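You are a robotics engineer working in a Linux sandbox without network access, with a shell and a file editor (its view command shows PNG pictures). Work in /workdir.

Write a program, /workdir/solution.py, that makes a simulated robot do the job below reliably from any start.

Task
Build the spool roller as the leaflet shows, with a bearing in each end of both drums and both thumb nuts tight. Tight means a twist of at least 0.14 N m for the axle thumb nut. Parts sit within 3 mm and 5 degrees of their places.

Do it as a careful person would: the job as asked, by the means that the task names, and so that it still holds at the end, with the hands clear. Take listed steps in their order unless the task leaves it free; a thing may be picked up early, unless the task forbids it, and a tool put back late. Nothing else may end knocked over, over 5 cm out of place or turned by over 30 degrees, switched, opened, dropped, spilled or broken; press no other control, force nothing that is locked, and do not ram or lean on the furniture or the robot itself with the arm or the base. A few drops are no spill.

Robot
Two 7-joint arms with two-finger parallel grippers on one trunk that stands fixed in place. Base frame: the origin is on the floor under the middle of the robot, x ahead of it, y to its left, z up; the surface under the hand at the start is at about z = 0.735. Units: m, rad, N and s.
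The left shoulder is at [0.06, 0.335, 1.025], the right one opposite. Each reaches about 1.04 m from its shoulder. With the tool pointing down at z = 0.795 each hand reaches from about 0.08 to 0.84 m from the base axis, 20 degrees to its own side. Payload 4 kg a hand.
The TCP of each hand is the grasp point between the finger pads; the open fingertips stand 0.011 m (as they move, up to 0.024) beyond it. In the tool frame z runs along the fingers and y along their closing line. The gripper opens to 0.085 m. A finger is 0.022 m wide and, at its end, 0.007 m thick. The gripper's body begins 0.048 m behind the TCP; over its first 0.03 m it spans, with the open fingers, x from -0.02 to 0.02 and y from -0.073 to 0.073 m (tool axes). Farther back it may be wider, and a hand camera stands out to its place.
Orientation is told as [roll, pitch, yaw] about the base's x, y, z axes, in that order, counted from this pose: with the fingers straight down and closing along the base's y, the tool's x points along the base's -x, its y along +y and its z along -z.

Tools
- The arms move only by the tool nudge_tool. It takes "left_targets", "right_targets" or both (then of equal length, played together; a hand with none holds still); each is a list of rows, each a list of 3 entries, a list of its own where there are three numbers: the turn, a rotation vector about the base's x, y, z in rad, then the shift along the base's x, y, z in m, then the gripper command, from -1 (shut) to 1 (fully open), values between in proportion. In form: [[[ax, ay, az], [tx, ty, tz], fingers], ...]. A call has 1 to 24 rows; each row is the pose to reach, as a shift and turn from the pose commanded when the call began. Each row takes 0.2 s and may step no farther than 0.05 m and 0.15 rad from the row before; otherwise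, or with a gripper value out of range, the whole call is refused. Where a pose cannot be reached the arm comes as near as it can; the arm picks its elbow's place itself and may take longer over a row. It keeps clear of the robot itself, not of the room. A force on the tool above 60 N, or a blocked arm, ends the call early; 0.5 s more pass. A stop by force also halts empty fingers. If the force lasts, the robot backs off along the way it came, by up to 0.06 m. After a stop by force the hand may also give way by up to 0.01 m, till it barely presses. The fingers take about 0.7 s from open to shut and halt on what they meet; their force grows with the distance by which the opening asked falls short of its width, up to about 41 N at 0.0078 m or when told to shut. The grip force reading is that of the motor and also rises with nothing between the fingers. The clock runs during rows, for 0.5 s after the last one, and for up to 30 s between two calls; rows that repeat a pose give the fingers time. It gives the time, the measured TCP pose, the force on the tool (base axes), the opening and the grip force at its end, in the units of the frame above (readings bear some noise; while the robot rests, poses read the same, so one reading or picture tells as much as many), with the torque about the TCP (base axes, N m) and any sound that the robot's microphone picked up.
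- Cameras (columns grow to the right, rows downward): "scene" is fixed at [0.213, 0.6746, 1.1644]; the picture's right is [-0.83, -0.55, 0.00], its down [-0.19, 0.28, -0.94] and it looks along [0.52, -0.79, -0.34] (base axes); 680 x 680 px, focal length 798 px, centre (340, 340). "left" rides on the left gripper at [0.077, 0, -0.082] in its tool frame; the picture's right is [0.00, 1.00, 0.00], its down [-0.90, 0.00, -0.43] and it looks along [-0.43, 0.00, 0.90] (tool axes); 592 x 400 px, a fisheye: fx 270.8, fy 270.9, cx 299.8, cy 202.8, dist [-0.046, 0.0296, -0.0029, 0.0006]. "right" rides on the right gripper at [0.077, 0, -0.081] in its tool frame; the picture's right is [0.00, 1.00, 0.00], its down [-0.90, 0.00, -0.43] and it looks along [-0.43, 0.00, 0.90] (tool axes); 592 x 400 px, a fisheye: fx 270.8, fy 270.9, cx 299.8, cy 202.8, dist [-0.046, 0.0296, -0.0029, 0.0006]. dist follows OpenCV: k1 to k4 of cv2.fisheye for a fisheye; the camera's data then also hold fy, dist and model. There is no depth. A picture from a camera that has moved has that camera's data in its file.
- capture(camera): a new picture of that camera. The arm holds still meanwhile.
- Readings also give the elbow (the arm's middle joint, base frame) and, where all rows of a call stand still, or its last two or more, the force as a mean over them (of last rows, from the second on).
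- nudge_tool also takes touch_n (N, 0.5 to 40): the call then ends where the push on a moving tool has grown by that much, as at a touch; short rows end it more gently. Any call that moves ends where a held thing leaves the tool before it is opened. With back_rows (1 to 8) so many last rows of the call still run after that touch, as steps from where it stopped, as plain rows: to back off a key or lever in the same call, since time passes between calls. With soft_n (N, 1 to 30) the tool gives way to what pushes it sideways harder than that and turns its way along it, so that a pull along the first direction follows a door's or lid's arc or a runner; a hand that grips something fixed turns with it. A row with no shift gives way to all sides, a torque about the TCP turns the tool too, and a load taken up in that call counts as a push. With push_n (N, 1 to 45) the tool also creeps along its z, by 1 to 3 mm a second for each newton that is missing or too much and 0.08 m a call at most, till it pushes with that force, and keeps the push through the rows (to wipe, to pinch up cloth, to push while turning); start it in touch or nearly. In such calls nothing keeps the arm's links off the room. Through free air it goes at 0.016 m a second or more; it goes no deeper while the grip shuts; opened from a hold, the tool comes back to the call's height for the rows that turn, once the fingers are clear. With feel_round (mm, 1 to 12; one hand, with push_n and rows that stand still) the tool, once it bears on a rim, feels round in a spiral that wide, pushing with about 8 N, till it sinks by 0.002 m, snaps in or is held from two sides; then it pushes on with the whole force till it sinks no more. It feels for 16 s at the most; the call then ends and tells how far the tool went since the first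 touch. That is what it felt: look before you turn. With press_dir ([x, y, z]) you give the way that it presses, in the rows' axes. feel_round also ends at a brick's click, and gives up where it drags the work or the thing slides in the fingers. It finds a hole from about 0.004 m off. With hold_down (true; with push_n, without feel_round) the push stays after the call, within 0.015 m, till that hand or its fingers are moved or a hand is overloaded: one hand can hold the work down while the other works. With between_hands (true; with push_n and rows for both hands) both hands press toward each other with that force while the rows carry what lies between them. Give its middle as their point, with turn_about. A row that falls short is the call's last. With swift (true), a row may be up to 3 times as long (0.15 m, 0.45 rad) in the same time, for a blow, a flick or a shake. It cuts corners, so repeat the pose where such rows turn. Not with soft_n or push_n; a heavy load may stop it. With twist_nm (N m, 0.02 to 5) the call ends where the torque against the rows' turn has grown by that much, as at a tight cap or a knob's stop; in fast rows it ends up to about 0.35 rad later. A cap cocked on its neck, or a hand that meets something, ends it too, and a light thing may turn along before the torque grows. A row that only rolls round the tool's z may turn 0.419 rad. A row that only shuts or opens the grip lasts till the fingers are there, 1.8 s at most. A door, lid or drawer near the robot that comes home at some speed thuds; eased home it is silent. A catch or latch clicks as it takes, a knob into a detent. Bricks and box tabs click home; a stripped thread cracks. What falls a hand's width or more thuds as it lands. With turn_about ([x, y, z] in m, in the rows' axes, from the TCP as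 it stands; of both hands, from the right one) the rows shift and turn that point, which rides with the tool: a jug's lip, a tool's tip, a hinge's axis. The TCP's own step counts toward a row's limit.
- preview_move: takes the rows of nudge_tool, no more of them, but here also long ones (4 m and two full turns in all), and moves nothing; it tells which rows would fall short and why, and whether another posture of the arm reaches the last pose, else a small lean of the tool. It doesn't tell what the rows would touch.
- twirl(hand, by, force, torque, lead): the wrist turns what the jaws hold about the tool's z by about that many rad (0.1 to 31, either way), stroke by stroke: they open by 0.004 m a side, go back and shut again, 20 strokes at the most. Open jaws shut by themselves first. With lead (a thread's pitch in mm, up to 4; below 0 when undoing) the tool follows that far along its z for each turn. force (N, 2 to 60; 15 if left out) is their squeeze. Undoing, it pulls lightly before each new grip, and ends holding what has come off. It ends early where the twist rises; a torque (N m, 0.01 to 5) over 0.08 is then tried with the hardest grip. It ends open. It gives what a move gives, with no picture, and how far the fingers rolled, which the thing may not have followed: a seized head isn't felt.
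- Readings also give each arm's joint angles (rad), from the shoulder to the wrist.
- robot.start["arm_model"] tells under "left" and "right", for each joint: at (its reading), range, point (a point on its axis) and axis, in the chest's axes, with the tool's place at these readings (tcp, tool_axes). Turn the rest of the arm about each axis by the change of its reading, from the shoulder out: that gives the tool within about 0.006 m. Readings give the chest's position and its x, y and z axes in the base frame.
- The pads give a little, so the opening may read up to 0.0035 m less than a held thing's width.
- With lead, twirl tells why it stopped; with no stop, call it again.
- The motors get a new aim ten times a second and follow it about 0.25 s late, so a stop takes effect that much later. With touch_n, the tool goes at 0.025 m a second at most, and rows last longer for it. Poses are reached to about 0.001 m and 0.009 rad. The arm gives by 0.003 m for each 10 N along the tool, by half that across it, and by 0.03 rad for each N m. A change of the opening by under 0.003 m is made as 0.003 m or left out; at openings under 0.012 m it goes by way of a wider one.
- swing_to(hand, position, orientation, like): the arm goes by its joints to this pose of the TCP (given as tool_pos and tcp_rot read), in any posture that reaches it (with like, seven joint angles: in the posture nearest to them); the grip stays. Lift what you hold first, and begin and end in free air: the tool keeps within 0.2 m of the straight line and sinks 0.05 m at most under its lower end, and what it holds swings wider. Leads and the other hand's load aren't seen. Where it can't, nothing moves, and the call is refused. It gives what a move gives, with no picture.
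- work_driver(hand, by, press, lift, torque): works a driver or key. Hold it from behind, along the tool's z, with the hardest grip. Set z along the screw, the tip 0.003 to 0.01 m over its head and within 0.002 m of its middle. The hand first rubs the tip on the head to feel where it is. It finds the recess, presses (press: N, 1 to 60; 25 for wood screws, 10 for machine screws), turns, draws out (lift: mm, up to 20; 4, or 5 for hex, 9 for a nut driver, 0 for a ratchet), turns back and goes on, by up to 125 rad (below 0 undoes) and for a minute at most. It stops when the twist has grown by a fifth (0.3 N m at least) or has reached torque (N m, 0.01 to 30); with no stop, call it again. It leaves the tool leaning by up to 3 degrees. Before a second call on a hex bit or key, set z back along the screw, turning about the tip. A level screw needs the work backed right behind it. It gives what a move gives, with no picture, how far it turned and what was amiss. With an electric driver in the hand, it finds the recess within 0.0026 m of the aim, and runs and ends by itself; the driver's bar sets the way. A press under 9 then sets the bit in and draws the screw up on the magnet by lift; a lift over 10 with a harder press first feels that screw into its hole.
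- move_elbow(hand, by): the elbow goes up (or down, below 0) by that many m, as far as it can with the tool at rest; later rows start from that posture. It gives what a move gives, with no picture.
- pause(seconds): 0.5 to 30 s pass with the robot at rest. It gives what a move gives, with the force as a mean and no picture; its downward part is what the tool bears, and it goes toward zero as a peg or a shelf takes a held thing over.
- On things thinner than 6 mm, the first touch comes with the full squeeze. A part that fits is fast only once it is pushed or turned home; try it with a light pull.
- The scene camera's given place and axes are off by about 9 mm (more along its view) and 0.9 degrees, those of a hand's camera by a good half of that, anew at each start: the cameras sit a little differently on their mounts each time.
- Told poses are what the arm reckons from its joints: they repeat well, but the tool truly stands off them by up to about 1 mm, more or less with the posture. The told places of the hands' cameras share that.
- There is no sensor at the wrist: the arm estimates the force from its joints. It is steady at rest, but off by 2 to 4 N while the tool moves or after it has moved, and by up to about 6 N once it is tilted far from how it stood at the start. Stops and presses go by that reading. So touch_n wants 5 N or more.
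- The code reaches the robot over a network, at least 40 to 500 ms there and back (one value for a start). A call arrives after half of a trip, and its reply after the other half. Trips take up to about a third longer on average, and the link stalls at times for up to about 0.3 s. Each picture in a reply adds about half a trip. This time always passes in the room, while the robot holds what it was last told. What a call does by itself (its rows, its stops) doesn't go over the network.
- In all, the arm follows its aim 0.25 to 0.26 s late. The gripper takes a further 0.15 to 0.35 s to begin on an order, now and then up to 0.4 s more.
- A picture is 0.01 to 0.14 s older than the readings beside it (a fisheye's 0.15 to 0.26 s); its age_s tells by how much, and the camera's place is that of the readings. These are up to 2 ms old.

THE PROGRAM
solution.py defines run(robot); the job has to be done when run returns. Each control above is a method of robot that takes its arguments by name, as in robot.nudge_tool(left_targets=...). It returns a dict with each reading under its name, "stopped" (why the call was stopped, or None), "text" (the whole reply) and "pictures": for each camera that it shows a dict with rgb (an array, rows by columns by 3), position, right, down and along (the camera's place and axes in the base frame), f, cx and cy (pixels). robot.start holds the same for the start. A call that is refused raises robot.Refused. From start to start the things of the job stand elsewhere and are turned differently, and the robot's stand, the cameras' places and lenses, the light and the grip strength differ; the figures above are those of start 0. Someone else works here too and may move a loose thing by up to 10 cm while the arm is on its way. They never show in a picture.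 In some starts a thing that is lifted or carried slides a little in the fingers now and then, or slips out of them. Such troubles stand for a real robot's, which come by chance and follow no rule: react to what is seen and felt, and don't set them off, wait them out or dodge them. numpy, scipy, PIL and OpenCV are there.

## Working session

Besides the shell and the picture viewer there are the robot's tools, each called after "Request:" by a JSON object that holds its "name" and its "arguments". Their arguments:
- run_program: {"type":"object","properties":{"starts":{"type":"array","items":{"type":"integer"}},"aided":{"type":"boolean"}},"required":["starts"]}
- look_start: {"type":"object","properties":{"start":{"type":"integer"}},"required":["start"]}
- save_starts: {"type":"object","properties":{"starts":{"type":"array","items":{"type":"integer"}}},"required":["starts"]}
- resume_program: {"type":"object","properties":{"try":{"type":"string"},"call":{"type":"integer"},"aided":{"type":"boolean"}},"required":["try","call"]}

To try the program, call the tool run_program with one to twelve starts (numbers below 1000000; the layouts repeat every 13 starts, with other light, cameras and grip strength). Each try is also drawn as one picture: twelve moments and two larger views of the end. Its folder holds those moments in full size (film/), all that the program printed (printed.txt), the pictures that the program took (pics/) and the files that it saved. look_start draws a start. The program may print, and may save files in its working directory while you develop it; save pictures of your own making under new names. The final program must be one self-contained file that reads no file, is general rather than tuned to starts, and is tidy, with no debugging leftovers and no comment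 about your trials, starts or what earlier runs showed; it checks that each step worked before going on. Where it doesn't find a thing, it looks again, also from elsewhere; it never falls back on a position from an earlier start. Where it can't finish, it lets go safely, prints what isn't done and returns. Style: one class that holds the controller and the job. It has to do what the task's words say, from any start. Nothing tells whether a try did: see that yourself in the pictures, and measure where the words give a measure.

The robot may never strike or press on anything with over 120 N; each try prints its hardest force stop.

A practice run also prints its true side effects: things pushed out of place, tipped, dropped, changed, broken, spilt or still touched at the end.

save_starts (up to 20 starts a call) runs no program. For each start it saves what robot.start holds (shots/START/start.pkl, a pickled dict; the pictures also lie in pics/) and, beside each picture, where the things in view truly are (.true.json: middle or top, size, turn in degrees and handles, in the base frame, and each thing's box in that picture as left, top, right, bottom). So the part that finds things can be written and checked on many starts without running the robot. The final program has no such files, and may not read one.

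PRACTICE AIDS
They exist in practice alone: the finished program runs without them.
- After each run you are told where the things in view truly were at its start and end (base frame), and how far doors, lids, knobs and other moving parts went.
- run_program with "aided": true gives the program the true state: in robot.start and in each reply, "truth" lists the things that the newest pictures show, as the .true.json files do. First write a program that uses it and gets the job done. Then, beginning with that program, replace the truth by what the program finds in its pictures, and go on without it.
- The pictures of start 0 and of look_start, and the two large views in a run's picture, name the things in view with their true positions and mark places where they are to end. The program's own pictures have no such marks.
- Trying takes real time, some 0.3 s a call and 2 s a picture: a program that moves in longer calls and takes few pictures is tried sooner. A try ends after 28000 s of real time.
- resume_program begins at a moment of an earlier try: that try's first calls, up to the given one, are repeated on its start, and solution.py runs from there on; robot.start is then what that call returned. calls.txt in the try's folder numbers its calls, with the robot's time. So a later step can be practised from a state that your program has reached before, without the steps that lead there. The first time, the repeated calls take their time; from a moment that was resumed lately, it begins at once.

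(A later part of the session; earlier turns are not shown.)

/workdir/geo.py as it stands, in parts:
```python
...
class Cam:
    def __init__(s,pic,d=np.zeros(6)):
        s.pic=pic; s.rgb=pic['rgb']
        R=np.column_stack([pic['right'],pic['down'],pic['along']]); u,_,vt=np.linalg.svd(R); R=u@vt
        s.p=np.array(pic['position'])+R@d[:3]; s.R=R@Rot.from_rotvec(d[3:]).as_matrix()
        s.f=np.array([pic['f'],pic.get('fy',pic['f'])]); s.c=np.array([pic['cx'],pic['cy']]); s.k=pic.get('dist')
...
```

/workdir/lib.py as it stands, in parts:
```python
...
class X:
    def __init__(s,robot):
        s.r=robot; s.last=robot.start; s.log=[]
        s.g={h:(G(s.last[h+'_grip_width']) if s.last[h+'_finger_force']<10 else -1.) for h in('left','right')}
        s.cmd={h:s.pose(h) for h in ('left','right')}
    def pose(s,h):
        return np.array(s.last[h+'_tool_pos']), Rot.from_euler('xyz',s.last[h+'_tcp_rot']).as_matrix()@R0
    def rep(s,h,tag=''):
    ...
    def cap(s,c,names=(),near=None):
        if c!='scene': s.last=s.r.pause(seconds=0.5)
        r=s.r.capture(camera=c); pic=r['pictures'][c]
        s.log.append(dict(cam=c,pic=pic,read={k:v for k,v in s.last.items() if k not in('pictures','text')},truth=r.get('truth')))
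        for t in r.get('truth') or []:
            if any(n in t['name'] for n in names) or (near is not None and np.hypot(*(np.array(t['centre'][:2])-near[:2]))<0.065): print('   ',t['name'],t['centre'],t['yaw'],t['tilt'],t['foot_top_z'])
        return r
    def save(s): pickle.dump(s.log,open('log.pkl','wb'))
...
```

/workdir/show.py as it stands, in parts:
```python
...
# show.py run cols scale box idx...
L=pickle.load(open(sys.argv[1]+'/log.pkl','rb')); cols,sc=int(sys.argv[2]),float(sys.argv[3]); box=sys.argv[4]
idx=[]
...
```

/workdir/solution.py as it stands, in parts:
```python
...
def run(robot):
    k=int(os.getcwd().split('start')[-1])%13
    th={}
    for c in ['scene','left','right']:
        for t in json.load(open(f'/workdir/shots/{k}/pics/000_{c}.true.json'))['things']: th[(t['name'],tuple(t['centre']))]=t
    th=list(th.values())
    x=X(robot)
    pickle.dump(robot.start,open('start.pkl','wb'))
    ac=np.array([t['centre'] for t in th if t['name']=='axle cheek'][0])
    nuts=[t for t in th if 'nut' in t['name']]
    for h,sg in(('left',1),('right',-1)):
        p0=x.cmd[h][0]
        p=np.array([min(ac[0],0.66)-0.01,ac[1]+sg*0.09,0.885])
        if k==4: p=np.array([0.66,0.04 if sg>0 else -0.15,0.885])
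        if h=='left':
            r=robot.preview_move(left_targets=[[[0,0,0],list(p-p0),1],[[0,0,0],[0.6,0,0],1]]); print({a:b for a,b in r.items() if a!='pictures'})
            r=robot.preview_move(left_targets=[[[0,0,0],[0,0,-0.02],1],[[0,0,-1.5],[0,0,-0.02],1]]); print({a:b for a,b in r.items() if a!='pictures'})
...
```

View /workdir/v/a.png

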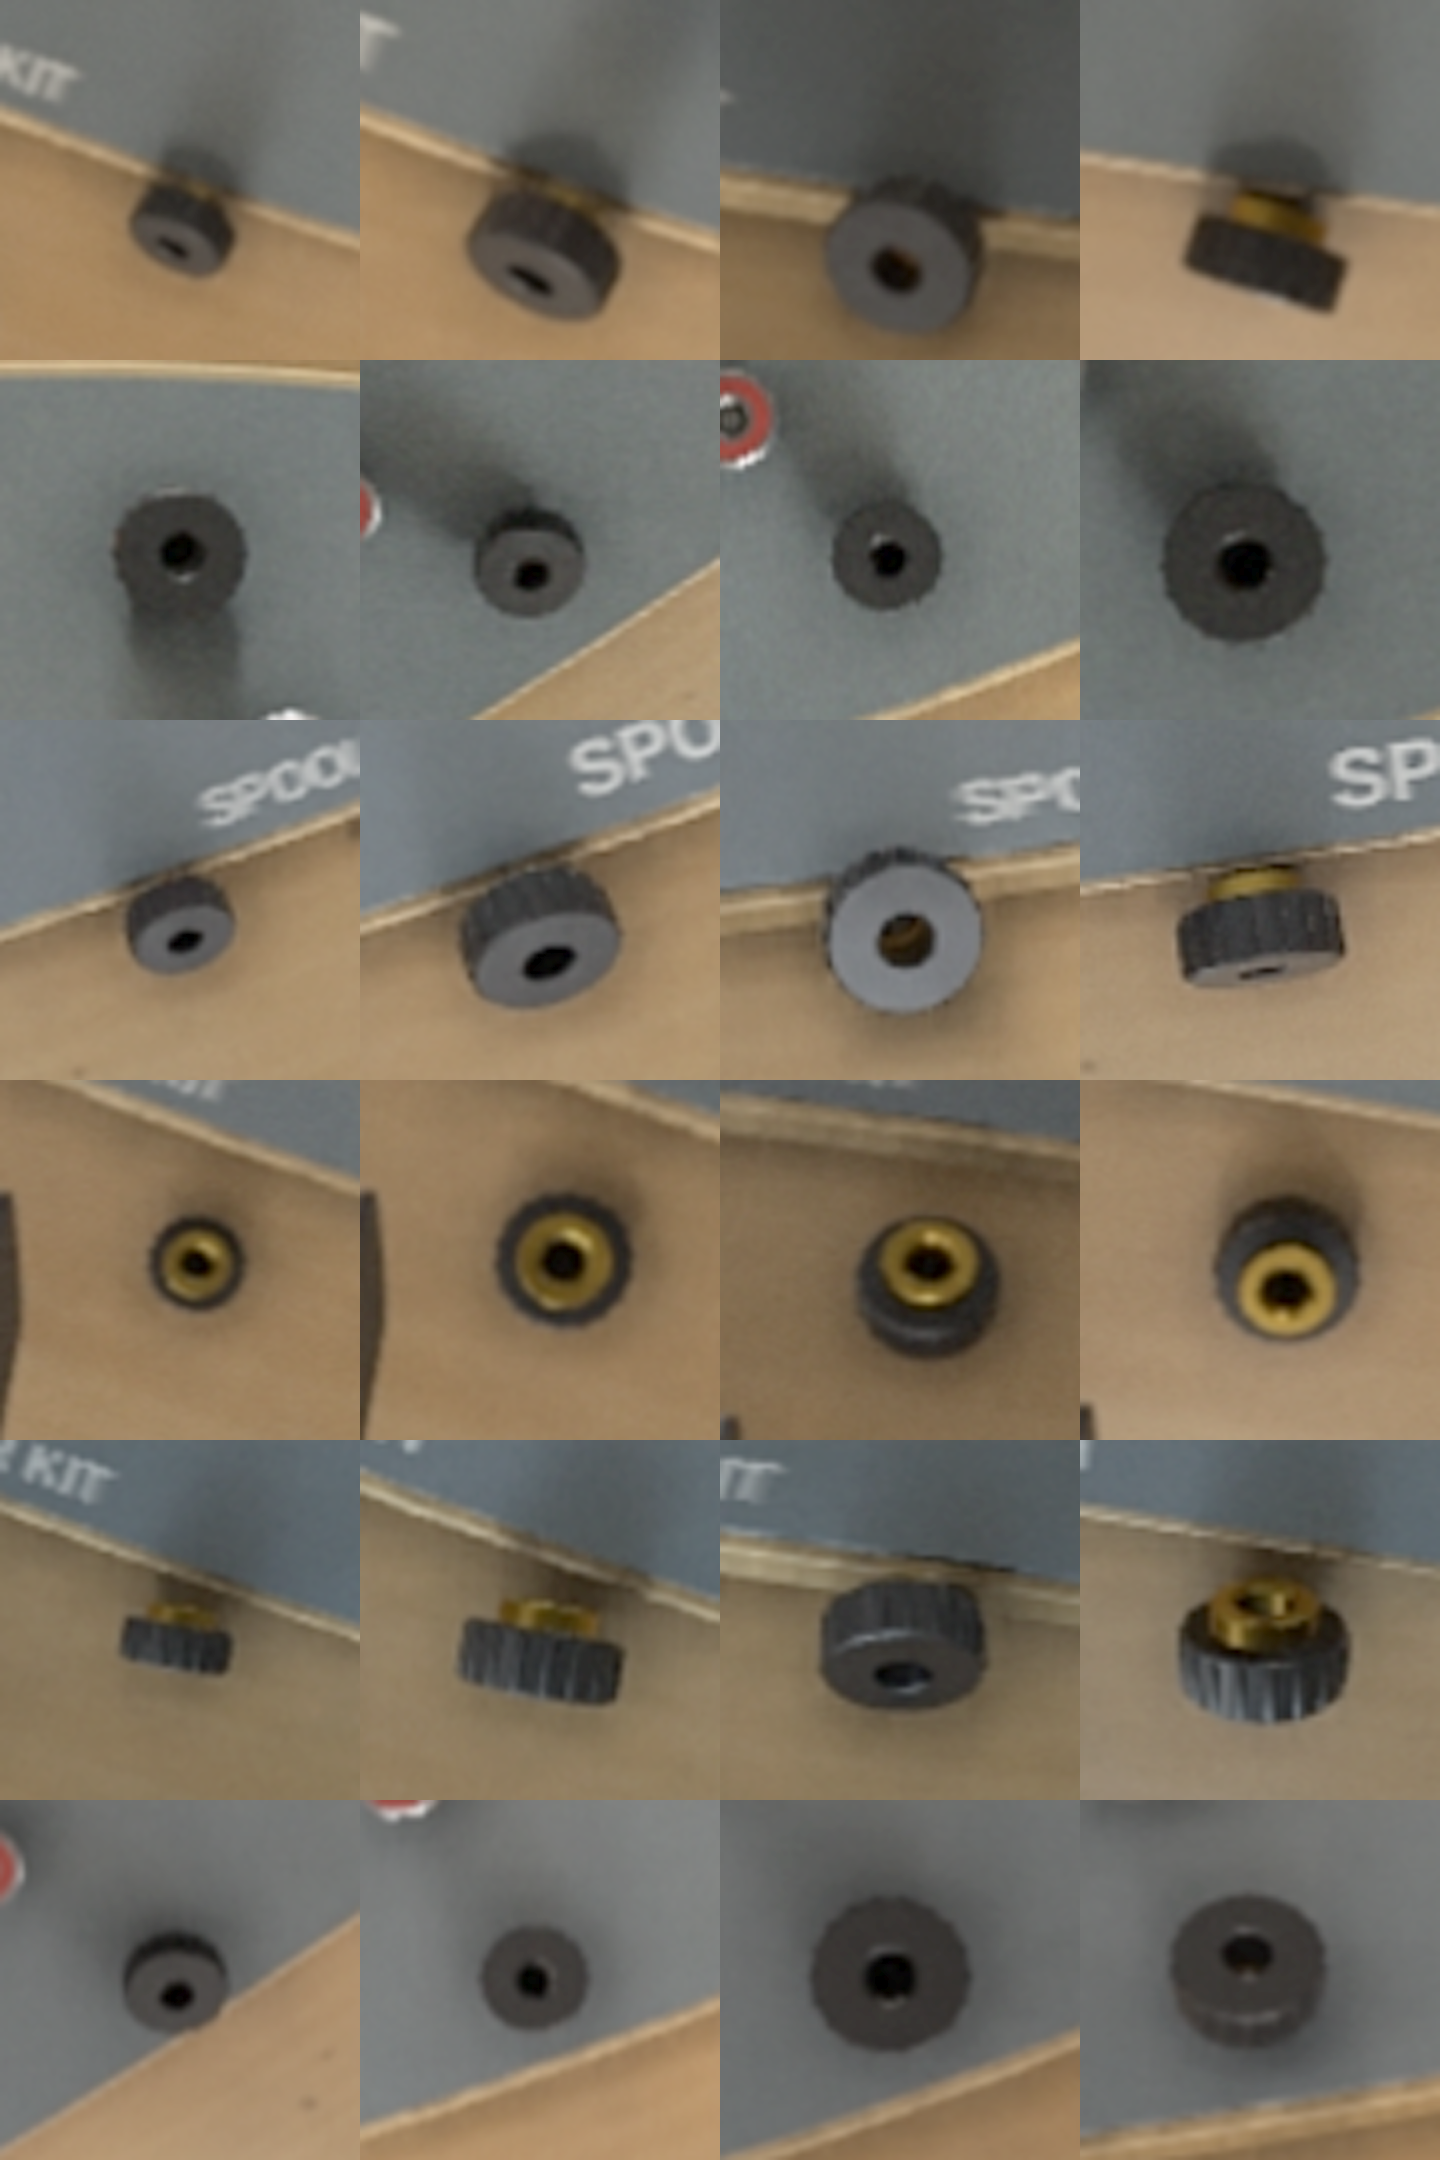

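```bash
mkdir -p /workdir/src && cd /workdir && cat > src/a_geometry.py <<'E'
"""Builds the spool roller: two bearings, two drums, two more bearings, the loose cheek, two thumb nuts.

Parts are found by colour and measured by fitting their outlines to the pictures.  Every move is
checked against solid models of the hands and of the things on the table.
"""
from itertools import product
from types import SimpleNamespace

import cv2
import numpy as np
from scipy.spatial.transform import Rotation

cv2.setNumThreads(1)

MM = 0.001
UP = np.array([0.0, 0.0, 1.0])
TABLE = 0.735
BOARD = TABLE + 11 * MM
HANDS = ("left", "right")
OTHER = {"left": "right", "right": "left"}
SIDE = {"left": 1.0, "right": -1.0}


# ---------------------------------------------------------------- poses (4 x 4 matrices)

def unit(v):
    return v / (np.linalg.norm(v, axis=-1, keepdims=True) + 1e-12)


def turn(vector):
    return Rotation.from_rotvec(vector).as_matrix()


def turn_vector(matrix):
    return Rotation.from_matrix(matrix).as_rotvec()


def frame(position=(0, 0, 0), rotation=np.eye(3)):
    pose = np.eye(4)
    pose[:3, :3], pose[:3, 3] = rotation, position
    return pose


def apply(pose, points):
    return np.asarray(points) @ pose[:3, :3].T + pose[:3, 3]


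def shifted(pose, shift):
    return frame(pose[:3, 3] + shift, pose[:3, :3])


def nudged(pose, twist):
    """The pose shifted and turned about its own origin, both in base axes."""
    return frame(pose[:3, 3] + twist[:3], turn(twist[3:]) @ pose[:3, :3])


def twist_between(start, end):
    return np.r_[end[:3, 3] - start[:3, 3], turn_vector(end[:3, :3] @ start[:3, :3].T)]


def heading(vector):
    return np.degrees(np.arctan2(vector[1], vector[0]))


def wrapped(degrees):
    return (degrees + 180.0) % 360.0 - 180.0


def leaning(azimuth, tilt):
    """The rotation whose z leans by tilt from straight up toward azimuth (degrees)."""
    return turn(np.radians(azimuth) * UP) @ turn([0, np.radians(tilt), 0])


def pointing(azimuth, tilt):
    """Tool axes with the fingers tilted from straight down toward azimuth, the camera ahead."""
    return leaning(azimuth, -tilt) @ np.diag([1.0, -1.0, -1.0])


def tilt_of(pose):
    return np.degrees(np.arccos(np.clip(pose[2, 2], -1, 1)))


# ---------------------------------------------------------------- solids
# One row a solid: centre, half sizes, round or not, colour, axes.

PLAIN, ORANGE, BLUE, RED, BRASS, BLACK, STEEL, GREY, HOLE, BORE, EYE, CREASE = range(12)


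def block(centre, half, colour=PLAIN, rotation=np.eye(3)):
    return np.r_[np.array(centre) * MM, np.array(half) * MM, 0, colour, rotation.ravel()][None]


def rod(radius, low, high, colour=PLAIN, x=0.0):
    solid = block((x, 0, (low + high) / 2), (radius, radius, (high - low) / 2), colour)
    solid[0, 6] = 1
    return solid


def placed(solids, pose):
    solids = solids.copy()
    solids[:, :3] = apply(pose, solids[:, :3])
    solids[:, 8:] = (pose[:3, :3] @ solids[:, 8:].reshape(-1, 3, 3)).reshape(-1, 9)
    return solids


def in_solid_axes(vectors, solids):
    axes = solids[:, 8:].reshape(-1, 3, 3).transpose(1, 0, 2).reshape(3, -1)
    return (vectors @ axes).reshape(len(vectors), len(solids), 3)


def local_points(points, solids):
    return in_solid_axes(points, solids) - np.einsum("mi,mij->mj", solids[:, :3], solids[:, 8:].reshape(-1, 3, 3))


def distances(points, solids):
    """Signed distance of each point from each solid."""
    local = local_points(points, solids)
    beyond = np.abs(local) - solids[:, 3:6]
    rods = solids[:, 6] > 0
    beyond[:, rods, 0] = np.hypot(local[:, rods, 0], local[:, rods, 1]) - solids[rods, 3]
    beyond[:, rods, 1] = -1
    return np.linalg.norm(np.maximum(beyond, 0), axis=2) + np.minimum(beyond.max(2), 0)


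def ray_depths(origin, rays, solids):
    """How far each ray runs to each solid; infinite where it misses."""
    start, way = local_points(origin[None], solids), in_solid_axes(rays, solids) + 1e-12
    middle, spread = -start / way, solids[:, 3:6] / np.abs(way)
    rods = solids[:, 6] > 0
    s, w = start[:, rods, :2], way[:, rods, :2]
    square = (w * w).sum(2)
    nearest = -(s * w).sum(2) / square
    inside = nearest ** 2 - ((s * s).sum(2) - solids[rods, 3] ** 2) / square
    middle[:, rods, 0], spread[:, rods, 0] = nearest, np.sign(inside) * np.sqrt(np.abs(inside))
    enter, leave = (middle - spread).max(2), (middle + spread).min(2)
    return np.where((enter < leave) & (enter > 0), enter, np.inf)


def as_balls(solids):
    """Balls (centre, radius) that fill the solids."""
    balls = []
    for solid in solids:
        half = solid[3:6]
        radius = max(half.min(), half.max() / 12)
        room = np.maximum(half - radius, 0)
        steps = [np.linspace(-r, r, int(np.ceil(1.8 * r / radius)) + 1) for r in room]
        centres = np.array(list(product(*steps)))
        if solid[6]:
            centres[:, :2] *= np.minimum(1, room[0] / (np.hypot(*centres[:, :2].T) + 1e-9))[:, None]
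        balls.append(np.c_[centres @ solid[8:].reshape(3, 3).T + solid[:3], np.full(len(centres), radius)])
    return np.vstack(balls)


def fingertip(opening):
    """How far the fingertips stand beyond the TCP."""
    return np.interp(opening, [0.025, 0.045, 0.06, 0.085], [0.024, 0.022, 0.019, 0.011])


def hand_solids(opening):
    """Fingers, gripper, camera and last arm link, in the tool frame."""
    gap, tip = opening / MM / 2, fingertip(opening) / MM
    solids = [block((0, 0, -66), (20, max(60, gap + 31), 18)), rod(42, -150, -72), rod(47, -360, -140),
              block((84, 0, -97), (17, 17, 17)), block((55, 0, -112), (25, 12, 12)),
              block((-45, 0, -115), (12, 20, 22)), block((55, 0, -165), (25, 45, 20))]
    for side in (-1, 1):
        solids += [block((0, side * (gap + 3.75), tip - 19), (11, 3.75, 19)),
                   block((0, side * (gap + 9), tip - 30), (11, 6, 11)),
                   block((0, side * (gap + 16), tip - 53), (19, 17, 15))]
    return np.vstack(solids)


# ---------------------------------------------------------------- outlines
# One row a point of an edge: place, tangent, outward direction, the normals of the two faces that
# meet there, colour, and how squarely the first face has to be seen.

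def edge_rows(points, tangents, outward, first, second, colour, squareness=0.0):
    columns = [np.broadcast_to(c, points.shape) for c in (points * MM, tangents, outward, first, second)]
    return np.c_[np.hstack(columns), np.full(len(points), colour), np.full(len(points), squareness)]


def circle(radius, count, x=0.0):
    angle = (np.arange(count) + 0.5) * 2 * np.pi / count
    normals = np.c_[np.cos(angle), np.sin(angle), 0 * angle]
    return radius * normals + [x, 0, 0], normals


def polygon(corners, step):
    """Points and outward normals along a counterclockwise line."""
    points, normals = [], []
    for a, b in zip(corners, corners[1:]):
        way = np.r_[np.subtract(b, a), 0]
        count = max(1, round(np.linalg.norm(way) / step))
        points += [np.r_[a, 0] + way * (k + 0.5) / count for k in range(count)]
        normals += [np.cross(unit(way), UP)] * count
    return np.array(points), np.array(normals)


def rims(line, low, high, colour):
    """The lower and upper edge of a wall that stands on the line."""
    points, normals = line
    return np.vstack([edge_rows(points + z * UP, np.cross(UP, normals), normals + cap, cap, normals, colour)
                      for z, cap in ((low, -UP), (high, UP))])


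def flanks(radius, low, high, count, colour, x=0.0):
    """Lines along a cylinder, of which a camera sees the two at its sides."""
    points, normals = circle(radius, 36, x)
    half = turn(UP * np.pi / 36)
    return np.vstack([edge_rows(points + z * UP, UP, normals, normals @ half, normals @ half.T, colour)
                      for z in np.linspace(low, high, count + 2)[1:-1]])


def marking(line, z, facing, colour, inward=False, squareness=0.3):
    """The border of a patch of colour on a flat face."""
    points, normals = line
    return edge_rows(points + z * UP, np.cross(UP, normals), -normals if inward else normals, facing * UP,
                     0 * UP, colour, squareness)


def placed_edges(edges, pose):
    edges = edges.copy()
    edges[:, :15] = (edges[:, :15].reshape(-1, 3) @ pose[:3, :3].T).reshape(-1, 15)
    edges[:, :3] += pose[:3, 3]
    return edges


# ---------------------------------------------------------------- the kit (mm, about each part's middle)

AXLE_X = 50.0


def cheek_model(with_axles):
    lobe = [(AXLE_X + 15 * np.cos(a), 15 * np.sin(a)) for a in np.radians(np.linspace(20, 140, 13))]
    half = [(0, -13), (28, -13), (36, -23), (73, -23), (73, -20)] + lobe + [(37, 8.5), (0, 9.2)]
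    corners = half + [(-x, y) for x, y in half[-2::-1]]
    solids, edges = [block((0, -2, 0), (50, 10.5, 3.5), ORANGE)], [rims(polygon(corners, 3), -3.5, 3.5, ORANGE)]
    for x in (-AXLE_X, AXLE_X):
        solids += [rod(14.6, -3.5, 3.5, ORANGE, x), block((1.02 * x, -11, 0), (14.5, 11.5, 3.5), ORANGE),
                   block((1.3 * x, -19, 0), (6, 3.5, 3.5), ORANGE)]
        if with_axles:
            solids.append(rod(4, 3.5, 92.5, STEEL, x))
        else:
            points, normals = circle(4.3, 20, x)
            edges.append(rims((points, -normals), -3.5, 3.5, EYE))
    return SimpleNamespace(solids=np.vstack(solids), edges=np.vstack(edges), colour=ORANGE, radius=20 * MM,
                           height=7 * MM)


def bearing_model():
    edges = [marking(circle(radius, 28), 3.5 * end, end, RED, inward)
             for end in (-1, 1) for radius, inward in ((9.5, False), (5.5, True))]
    return SimpleNamespace(solids=rod(11, -3.5, 3.5), edges=np.vstack(edges), colour=RED, radius=11 * MM,
                           height=7 * MM)


def drum_model():
    solids = [rod(15, -37, 37, BLUE), rod(18, -37, -34, BLUE), rod(18, 34, 37, BLUE)]
    edges = [rims(circle(18, 40), -37, -34, BLUE), rims(circle(18, 40), 34, 37, BLUE), flanks(15, -34, 34, 14, BLUE)]
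    return SimpleNamespace(solids=np.vstack(solids), edges=np.vstack(edges), colour=BLUE, radius=18 * MM,
                           height=74 * MM)


def nut_model():
    solids = [rod(12.2, -2.5, 7, BLACK), rod(7.5, -7, -2.5, BRASS)]
    edges = [rims(circle(12.2, 32), -2.5, 7, BLACK), flanks(12.2, -2.5, 7, 3, BLACK),
             marking(circle(4, 16), 7, 1, HOLE), marking(circle(4, 10), -7, -1, HOLE, squareness=0.6),
             rims(circle(7.5, 24), -7, -2.5, BRASS), flanks(7.5, -7, -2.5, 2, BRASS)]
    return SimpleNamespace(solids=np.vstack(solids), edges=np.vstack(edges), colour=BLACK, radius=12.2 * MM,
                           height=14 * MM)


def board_model():
    line = polygon([(-300, -150), (300, -150), (300, 150), (-300, 150), (-300, -150)], 15)
    return SimpleNamespace(solids=block((0, 0, -5.5), (300, 150, 5.5)), colour=GREY,
                           edges=marking(line, 0, 1, GREY, squareness=0.1))


MODELS = {"axle cheek": cheek_model(True), "loose cheek": cheek_model(False), "bearing": bearing_model(),
          "drum": drum_model(), "nut": nut_model(), "board": board_model()}
AXLE_EDGES = np.vstack([flanks(4, 20, 90, 12, STEEL, x) for x in (-AXLE_X, AXLE_X)])
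LEAFLET_SLOPE = turn([np.radians(-25), 0, 0])
LEAFLET = block((0, 240, 115), (260, 25, 150), PLAIN, LEAFLET_SLOPE)
PEG = np.vstack([rod(4, 0, 11), rod(8, 0, 7)])
TABLE_TOP = block((700, 0, TABLE / MM - 50), (900, 1200, 50))
E
cat > src/b_vision.py <<'E'


# ---------------------------------------------------------------- pictures

# For each colour: weights of red, green and blue that make it stand out, and the least step of that
# sum, as a share of the brightness, that counts as an edge.  No weights: any change counts.
CUES = {ORANGE: ((1, -1, 0), 0.25), EYE: ((1, -1, 0), 0.25), BLUE: ((-0.5, -0.5, 1), 0.25),
        RED: ((1, -0.5, -0.5), 0.25), BRASS: ((0, 1, -1), 0.2), GREY: ((-1, 0, 1), 0.15),
        HOLE: ((-0.33, -0.33, -0.33), 0.25), BORE: ((0.5, 0.5, 0), 0.25),
        BLACK: ((0, 0, 0), 0.12), STEEL: ((0, 0, 0), 0.12), CREASE: ((0, 0, 0), 0.12)}
CUE_TABLE = np.array([np.r_[CUES.get(colour, ((0, 0, 0), 1))] for colour in range(CREASE + 1)], np.float32)


def camera_pose(picture):
    axes = np.column_stack([picture["right"], picture["down"], picture["along"]])
    return frame(picture["position"], Rotation.from_matrix(axes).as_matrix())


def lens_factor(picture, angle):
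    return 1 + sum(k * angle ** (2 * n + 2) for n, k in enumerate(picture["dist"]))


def focal_lengths(picture):
    return np.array([picture["f"], picture.get("fy", picture["f"])])


def project(view, points):
    picture, local = view.picture, (points - view.pose[:3, 3]) @ view.pose[:3, :3]
    if "dist" in picture:
        off_axis = np.hypot(local[..., 0], local[..., 1]) + 1e-12
        angle = np.minimum(np.arctan2(off_axis, local[..., 2]), 1.5)
        scale = angle * lens_factor(picture, angle) / off_axis
    else:
        scale = 1 / np.maximum(local[..., 2], 1e-3)
    return local[..., :2] * scale[..., None] * focal_lengths(picture) + [picture["cx"], picture["cy"]]


def rays_through(view, pixels):
    picture = view.picture
    flat = (np.asarray(pixels, float) - [picture["cx"], picture["cy"]]) / focal_lengths(picture)
    if "dist" in picture:
        angle = off_axis = np.hypot(flat[:, 0], flat[:, 1]) + 1e-12
        for _ in range(6):
            angle = off_axis / lens_factor(picture, angle)
        flat = flat * (np.tan(np.minimum(angle, 1.5)) / off_axis)[:, None]
    return unit(np.c_[flat, np.ones(len(flat))]) @ view.pose[:3, :3].T


def on_level(view, rays, z):
    eye = view.pose[:3, 3]
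    return eye + rays * ((z - eye[2]) / np.minimum(rays[:, 2], -0.02))[:, None]


def in_picture(view, pixels, border=6):
    picture = view.picture
    rows, columns = picture["rgb"].shape[:2]
    inside = (np.abs(pixels - [columns / 2, rows / 2]) < [columns / 2 - border, rows / 2 - border]).all(-1)
    if "dist" in picture:
        inside &= np.hypot(pixels[..., 0] - columns / 2, pixels[..., 1] - rows / 2) < columns / 2 - border - 6
    return inside


def sample(view, pixels):
    pixels = pixels.astype(np.float32)
    return cv2.remap(view.picture["rgb"], pixels[..., 0], pixels[..., 1], cv2.INTER_LINEAR).astype(np.float32)


def standout(rgb, colour):
    return rgb @ CUE_TABLE[colour, :3] / (rgb.mean(-1) + 10)


def near_sight(eye, centre, radius, solids):
    """The solids that may cover, or lie behind, a ball as seen from the eye."""
    way, offsets = unit(centre - eye), solids[:, :3] - eye
    along = offsets @ way
    aside = np.linalg.norm(offsets - along[:, None] * way, axis=1)
    cone = 1.2 * radius * np.maximum(along / np.linalg.norm(centre - eye), 1)
    return solids[aside < np.linalg.norm(solids[:, 3:6], axis=1) + cone]


def seen_edges(view, edges, solids):
    """Those edge points that the view should show, with the direction across the edge."""
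    eye = view.pose[:3, 3]
    back = unit(eye - edges[:, :3])
    shown = ((back * edges[:, 9:12]).sum(1) > edges[:, 16]) != ((back * edges[:, 12:15]).sum(1) > 0)
    edges, back = edges[shown], back[shown]
    shown = in_picture(view, project(view, edges[:, :3]))
    edges, back = edges[shown], back[shown]
    across = unit(np.cross(edges[:, 3:6], back))
    across *= np.sign((across * edges[:, 6:9]).sum(1))[:, None]
    if len(edges):
        centre = edges[:, :3].mean(0)
        solids = near_sight(eye, centre, np.linalg.norm(edges[:, :3] - centre, axis=1).max(), solids)
        probes = edges[:, :3] + 0.8 * MM * across + 0.3 * MM * edges[:, 9:12] - eye
        depths = ray_depths(eye, unit(probes), solids)
        covered = depths < np.linalg.norm(probes, axis=1)[:, None] - 1 * MM
        covered[edges[:, 15] == BORE] &= solids[:, 7] != BLUE
        blended = np.isfinite(depths) & (solids[:, 7] == edges[:, 15:16])
        shown = ~(covered | blended).any(1)
        edges, across = edges[shown], across[shown]
    return edges[:, :3], across, edges[:, 15].astype(int)


def edge_offsets(view, points, across, colours, reach):
    """Searches across each edge point for the edge: its offset in pixels, and whether there is one."""
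    pixel = np.linalg.norm(points - view.pose[:3, 3], axis=1) / view.picture["f"]
    steps = np.arange(-reach - 2.5, reach + 2.6, 0.5)
    rgb = sample(view, project(view, points[:, None] + (across * pixel[:, None])[:, None] * steps[:, None]))
    weights, least = CUE_TABLE[colours, :3], CUE_TABLE[colours, 3]
    level, brightness = np.einsum("nkc,nc->nk", rgb, weights), rgb.mean(2) + 10
    by_hue = np.abs(weights.sum(1)) < 0.1
    share = np.where(by_hue[:, None], level / brightness, np.sign(weights.sum(1))[:, None] * np.log(brightness))
    drop = share[:, :-4] - share[:, 4:]
    slope = np.maximum(level[:, :-2] - level[:, 2:], 0)[:, 1:-1]
    free = ~weights.any(1)
    if free.any():
        logs = np.log(rgb[free] + 10)
        drop[free] = np.sqrt(((logs[:, :-4] - logs[:, 4:]) ** 2).mean(2))
        slope[free] = ((rgb[free][:, :-2] - rgb[free][:, 2:]) ** 2).sum(2)[:, 1:-1]
    steps = steps[2:-2]
    rows = np.arange(len(points))
    best = 3 + (drop * np.exp(-0.5 * (steps / reach) ** 2))[:, 3:-3].argmax(1)
    window = best[:, None] + np.arange(-3, 4)
    mass = slope[rows[:, None], window] ** 2 + 1e-6
    peak = drop[rows, best]
    found = (peak > least) & (peak >= 0.9 * drop[rows[:, None], window].max(1))
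    return (mass * steps[window]).sum(1) / mass.sum(1), found, pixel


def fit(things, views, obstacles, reaches=(6, 3, 2, 2), mounts=None):
    """Moves the things until their outlines lie on the edges in the views, and notes how well they do.

    A thing's leeway says how far it may shift and turn.  With mounts (the leeway of each camera on
    its mount) the cameras are corrected too; without, all views but the last may slip a little.
    """
    keys = [view.camera if mounts else n for n, view in enumerate(views)]
    cameras = list(dict.fromkeys(keys))
    slip = np.r_[[0.7 * MM] * 3, [1e-6] * 3]
    leeways = [thing.leeway for thing in things] + [
        np.diag(mounts[key] if mounts else slip * (1e-3 if key == keys[-1] else 1)) for key in cameras]
    stiffness = np.zeros((6 * len(leeways),) * 2)
    for n, leeway in enumerate(leeways):
        stiffness[6 * n:6 * n + 6, 6 * n:6 * n + 6] = np.linalg.inv(leeway @ leeway.T)
    state = np.zeros((len(leeways), 6))
    starts = [thing.pose for thing in things]
    for reach in reaches:
        solids = np.vstack([obstacles] + [placed(thing.solids, thing.pose) for thing in things])
        rows, offsets = [], []
        for thing in things:
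            thing.matched, thing.expected = np.zeros((2, len(views), len(CUE_TABLE)))
        for v, (view, key) in enumerate(zip(views, keys)):
            c = len(things) + cameras.index(key)
            view = SimpleNamespace(picture=view.picture, hands=view.hands,
                                   pose=view.pose @ frame(state[c, :3], turn(state[c, 3:])))
            eye, axes = view.pose[:3, 3], view.pose[:3, :3]
            for n, thing in enumerate(things):
                points, across, colours = seen_edges(view, placed_edges(thing.edges, thing.pose),
                                                     np.vstack([solids, view.hands]))
                if len(points) < 6:
                    continue
                offset, found, pixel = edge_offsets(view, points, across, colours, reach)
                thing.expected[v] = np.bincount(colours, minlength=len(CUE_TABLE))
                thing.matched[v] = np.bincount(colours, found / (1 + (offset / 1.3) ** 4), len(CUE_TABLE))
                pull, points = (across / pixel[:, None])[found], points[found]
                row = np.zeros((len(pull), len(leeways), 6))
                row[:, n] = np.c_[pull, np.cross(points - thing.pose[:3, 3], pull)]
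                row[:, c] = -np.c_[pull @ axes, np.cross(points - eye, pull) @ axes]
                rows.append(row.reshape(len(pull), state.size))
                offsets.append(offset[found])
        if not rows:
            break
        rows, offsets = np.vstack(rows), np.concatenate(offsets)
        step = np.zeros(state.size)
        for softness in (reach / 2, reach / 3, reach / 4):
            weighted = rows.T / (1 + ((offsets - rows @ step) / softness) ** 2)
            step = np.linalg.solve(weighted @ rows + stiffness, weighted @ offsets - stiffness @ state.ravel())
        state += step.reshape(-1, 6)
        for thing, start, twist in zip(things, starts, state):
            thing.pose = nudged(start, twist)
    for thing in things:
        thing.match = thing.matched.sum() / (thing.expected.sum() + 5)
    return {key: frame(twist[:3], turn(twist[3:])) for key, twist in zip(cameras, state[len(things):])}


def leeway_of(shift, turns, axes=np.eye(3)):
    """Standard deviations (mm, degrees) along and about the given axes."""
    return np.kron(np.eye(2), axes) @ np.diag(np.r_[np.multiply(shift, MM), np.radians(turns)])


RESTING = leeway_of((10, 10, 0.05), (0.02, 0.02, 15))
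LEVEL = leeway_of((10, 10, 5), (0.02, 0.02, 15))
FREE = leeway_of((6, 6, 3), (15, 15, 15))


def new_thing(kind, pose, leeway=RESTING):
    model = MODELS[kind]
    return SimpleNamespace(kind=kind, pose=pose, leeway=leeway, solids=model.solids, edges=model.edges, match=0.0)
E
cat > build.sh <<'E'
#!/bin/bash
cd /workdir; cat src/[a-y]_*.py > core.py
E
chmod +x build.sh; ./build.sh
cat > dv.py <<'E'
from core import *
import core,pickle,json,glob,time
from PIL import Image,ImageDraw
np.set_printoptions(suppress=True,precision=4,linewidth=200)
R0=np.diag([-1.,1,-1])
def tool(read,h): return frame(read[h+'_tool_pos'],Rotation.from_euler('xyz',read[h+'_tcp_rot']).as_matrix()@R0)
def mkview(cam,pic,read,mount=None):
    hands=np.vstack([placed(hand_solids(read[h+'_grip_width']),tool(read,h)) for h in HANDS])
    T=camera_pose(pic)
    return SimpleNamespace(camera=cam,picture=pic,told=T,pose=T if mount is None else T@mount,hands=hands,read=read)
def load(run):
    L=pickle.load(open(run+'/log.pkl','rb')); return [mkview(l['cam'],l['pic'],l['read']) for l in L],L
def truth(k):
    th={}
    for c in ['scene','left','right']:
        for t in json.load(open(f'/workdir/shots/{k%13}/pics/000_{c}.true.json'))['things']: th[(t['name'],tuple(t['centre']))]=t
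    return list(th.values())
KIND={'drum bearing':'bearing','roller drum':'drum','axle thumb nut':'nut','loose cheek':'loose cheek','axle cheek':'axle cheek'}
def tthing(t):
    k=KIND[t['name']]; c=np.array(t['centre'],float); R=turn(UP*np.radians(t['yaw']))
    if 'cheek' in k: c=c+R[:,1]*0.004; c[2]=t['foot_top_z'][0]+0.0035
    if k=='bearing': c[2]=np.mean(t['foot_top_z'])
    return new_thing(k,frame(c,R))
def overlay(view,things,obst=None,sc=2,box=None,hand=False):
    im=cv2.resize(view.picture['rgb'],None,fx=sc,fy=sc,interpolation=cv2.INTER_CUBIC)
    solids=np.vstack([view.hands]+[placed(t.solids,t.pose) for t in things]+([] if obst is None else [obst]))
    if hand:
        h,w=view.picture['rgb'].shape[:2]; g=np.stack(np.meshgrid(np.arange(0,w,2.),np.arange(0,h,2.)),-1)
        S=view.hands if obst is None else np.vstack([view.hands,obst])
        d=ray_depths(view.pose[:3,3],rays_through(view,g.reshape(-1,2)),S); m=np.where(np.isfinite(d.min(1)),d.argmin(1),-1).reshape(g.shape[:2])
        e=(m!=np.roll(m,1,0))|(m!=np.roll(m,1,1)); 
        for y,x in zip(*np.nonzero(e)): im[int(y*2*sc),int(x*2*sc)]=(0,255,255); 
    for t in things:
        P,A,C=seen_edges(view,placed_edges(t.edges,t.pose),solids)
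        if len(P)<1: continue
        o,f,px=edge_offsets(view,P,A,C,2)
        for uv,oo,ff in zip(project(view,P),o,f):
            x,y=((uv+.5)*sc-.5).round().astype(int)
            im[max(y-1,0):y+1,max(x-1,0):x+1]=(0,255,0) if ff and abs(oo)<1 else (255,255,0) if ff else (255,0,255)
    if box is not None: im=im[int(box[1]*sc):int(box[3]*sc),int(box[0]*sc):int(box[2]*sc)]
    return im
def sheet(ims,cols,out='v/a.png'):
    h=max(i.shape[0] for i in ims); w=max(i.shape[1] for i in ims)
    W=np.zeros((h*((len(ims)+cols-1)//cols),w*cols,3),np.uint8)
    for k,i in enumerate(ims): W[(k//cols)*h:(k//cols)*h+i.shape[0],(k%cols)*w:(k%cols)*w+i.shape[1]]=i
    Image.fromarray(W).save(out)
NONE=np.zeros((0,17))
HM=np.r_[[.004]*3,[.008]*3]
E
cat > t1.py <<'E'
from dv import *
for s in (26,27,30,32,33,37):
    V,L=load(f'runs/012_start{s}')
    for h in HANDS:
        vs=[v for v in V if v.camera==h]
        tt=[t for t in truth(s) if t['name'] in KIND and 'nut' not in t['name']]
        T=[tthing(t) for t in tt]; T0=[t.pose.copy() for t in T]
        t0=time.time()
        m=fit(T,vs[:6],NONE,(12,8,5,3,2,2),{h:HM})[h]
        print(s,h,'%.1fs'%(time.time()-t0),twist_between(np.eye(4),m)*1e3)
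        print('    ',' '.join('%s(%.1f %.1f|%.2f)'%(t.kind[0],*((t.pose-p)[:2,3]*1e3),t.match) for t,p in zip(T,T0)))
        for v in vs: v.pose=v.told@m
    if s==26: sheet([overlay(v,T,sc=1.5,hand=True) for v in (vs[0],vs[2],vs[4],vs[5],vs[7],vs[9])],2)
E
python t1.py
```

```text
26 left 0.5s [ 1.6542 -1.9116  3.4499  6.6807  0.1688  2.1651]
     b(0.3 1.2|0.97) d(-0.4 2.0|0.91) b(0.2 1.3|0.97) b(1.1 1.5|0.94) d(1.3 1.1|0.93) b(1.3 1.7|0.90) l(0.7 1.4|0.87) a(0.7 1.1|0.92)
26 right 0.4s [ -1.6491 -11.2646   1.44    -1.6564  -3.186    2.6423]
     b(-0.9 0.8|0.74) d(-2.0 3.4|0.86) b(-1.1 1.3|0.53) b(-0.8 1.6|0.98) d(-1.6 1.7|0.83) b(-0.9 1.9|0.95) l(-1.6 1.4|0.79) a(-1.1 1.3|0.87)
27 left 0.5s [ 0.5914 -5.3602  3.9028 -4.0939 -2.2213 -7.4394]
     b(0.3 0.3|0.97) d(0.3 0.5|0.91) b(0.4 0.4|0.98) b(0.3 -0.0|0.95) d(0.4 -1.5|0.96) b(0.4 -0.0|0.90) l(0.6 0.0|0.90) a(0.3 -0.1|0.95)
27 right 0.5s [  4.8007   1.831   -1.6264  -5.0448 -12.2991   7.8343]
     b(0.7 -0.5|0.81) d(0.3 0.8|0.91) b(0.6 0.1|0.54) b(1.1 -0.1|0.98) d(1.0 -0.4|0.91) b(1.1 -0.0|0.98) l(0.9 0.3|0.79) a(0.9 0.1|0.91)
30 left 0.5s [-6.3354 -0.6961  4.0841 -0.5825  2.0533  2.2133]
     b(0.6 0.1|0.92) d(0.1 -1.4|0.93) b(0.7 -0.3|0.78) b(0.4 0.6|0.98) d(0.4 0.7|0.86) b(0.3 0.6|0.98) l(0.4 0.2|0.89) a(0.5 0.2|0.88)
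30 right 0.4s [  0.8319  -1.568   -7.073    4.8321  -4.8361 -11.4838]
     b(1.8 -1.3|0.96) d(1.5 -1.8|0.82) b(1.7 -1.5|0.98) b(1.6 -0.8|0.95) d(1.5 -0.4|0.94) b(1.5 -0.8|0.84) l(1.4 -1.1|0.86) a(1.7 -0.8|0.88)
32 left 0.4s [ 1.745   1.5872 -1.9889  5.3494 -0.8689  4.4956]
     b(-0.5 0.1|0.98) d(-0.7 0.6|0.88) b(-0.6 0.1|0.96) b(0.0 0.0|0.94) d(-0.1 -1.2|0.96) b(0.1 -0.1|0.85) l(-0.5 0.5|0.85) a(-0.4 0.0|0.94)
32 right 0.3s [ -3.5473  -0.9357 -14.3862   9.7954  -2.8042 -10.2878]
     b(-5.0 12.9|0.08) d(-0.3 0.0|0.93) b(0.1 -0.7|0.23) b(0.2 -0.3|0.98) d(0.0 -0.4|0.89) b(0.2 -0.3|0.98) l(-0.1 -0.1|0.84) a(0.1 -0.1|0.94)
33 left 0.3s [ 0.0817  0.7754 -9.0411  1.8014 -0.4399  5.7767]
     b(0.7 0.1|0.98) d(1.5 0.9|0.89) b(0.9 0.3|0.84) b(0.9 -1.4|0.82) d(0.4 -3.3|0.93) b(1.0 -1.9|0.65) l(1.4 -0.4|0.75) a(0.7 -0.6|0.88)
33 right 0.3s [-0.976  -4.3005  8.9315 -4.5984  8.5249 -0.0748]
     b(1.2 -0.2|0.86) d(1.4 0.3|0.95) b(1.2 0.0|0.73) b(0.5 -0.3|0.97) d(0.1 -0.6|0.92) b(0.4 -0.3|0.98) l(0.8 -0.4|0.89) a(0.8 -0.1|0.94)
37 left 0.4s [-2.5814  4.8039  8.0679 -3.3598  6.761  10.8414]
     b(1.3 -0.7|0.97) d(2.3 0.3|0.86) b(1.5 -0.6|0.78) b(1.2 -2.3|0.86) d(2.6 -3.6|0.93) b(1.3 -3.4|0.70) l(2.4 -1.4|0.77) a(1.3 -1.5|0.87)
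37 right 0.4s [ 2.6939  1.3214  2.4566  2.8849  2.1719 -4.5465]
     b(-1.3 -0.2|0.81) d(-1.7 1.1|0.93) b(-1.6 0.2|0.58) b(-0.6 0.2|0.97) d(-0.7 0.8|0.94) b(-0.5 0.2|0.98) l(-0.9 0.7|0.89) a(-1.0 0.5|0.94)
```

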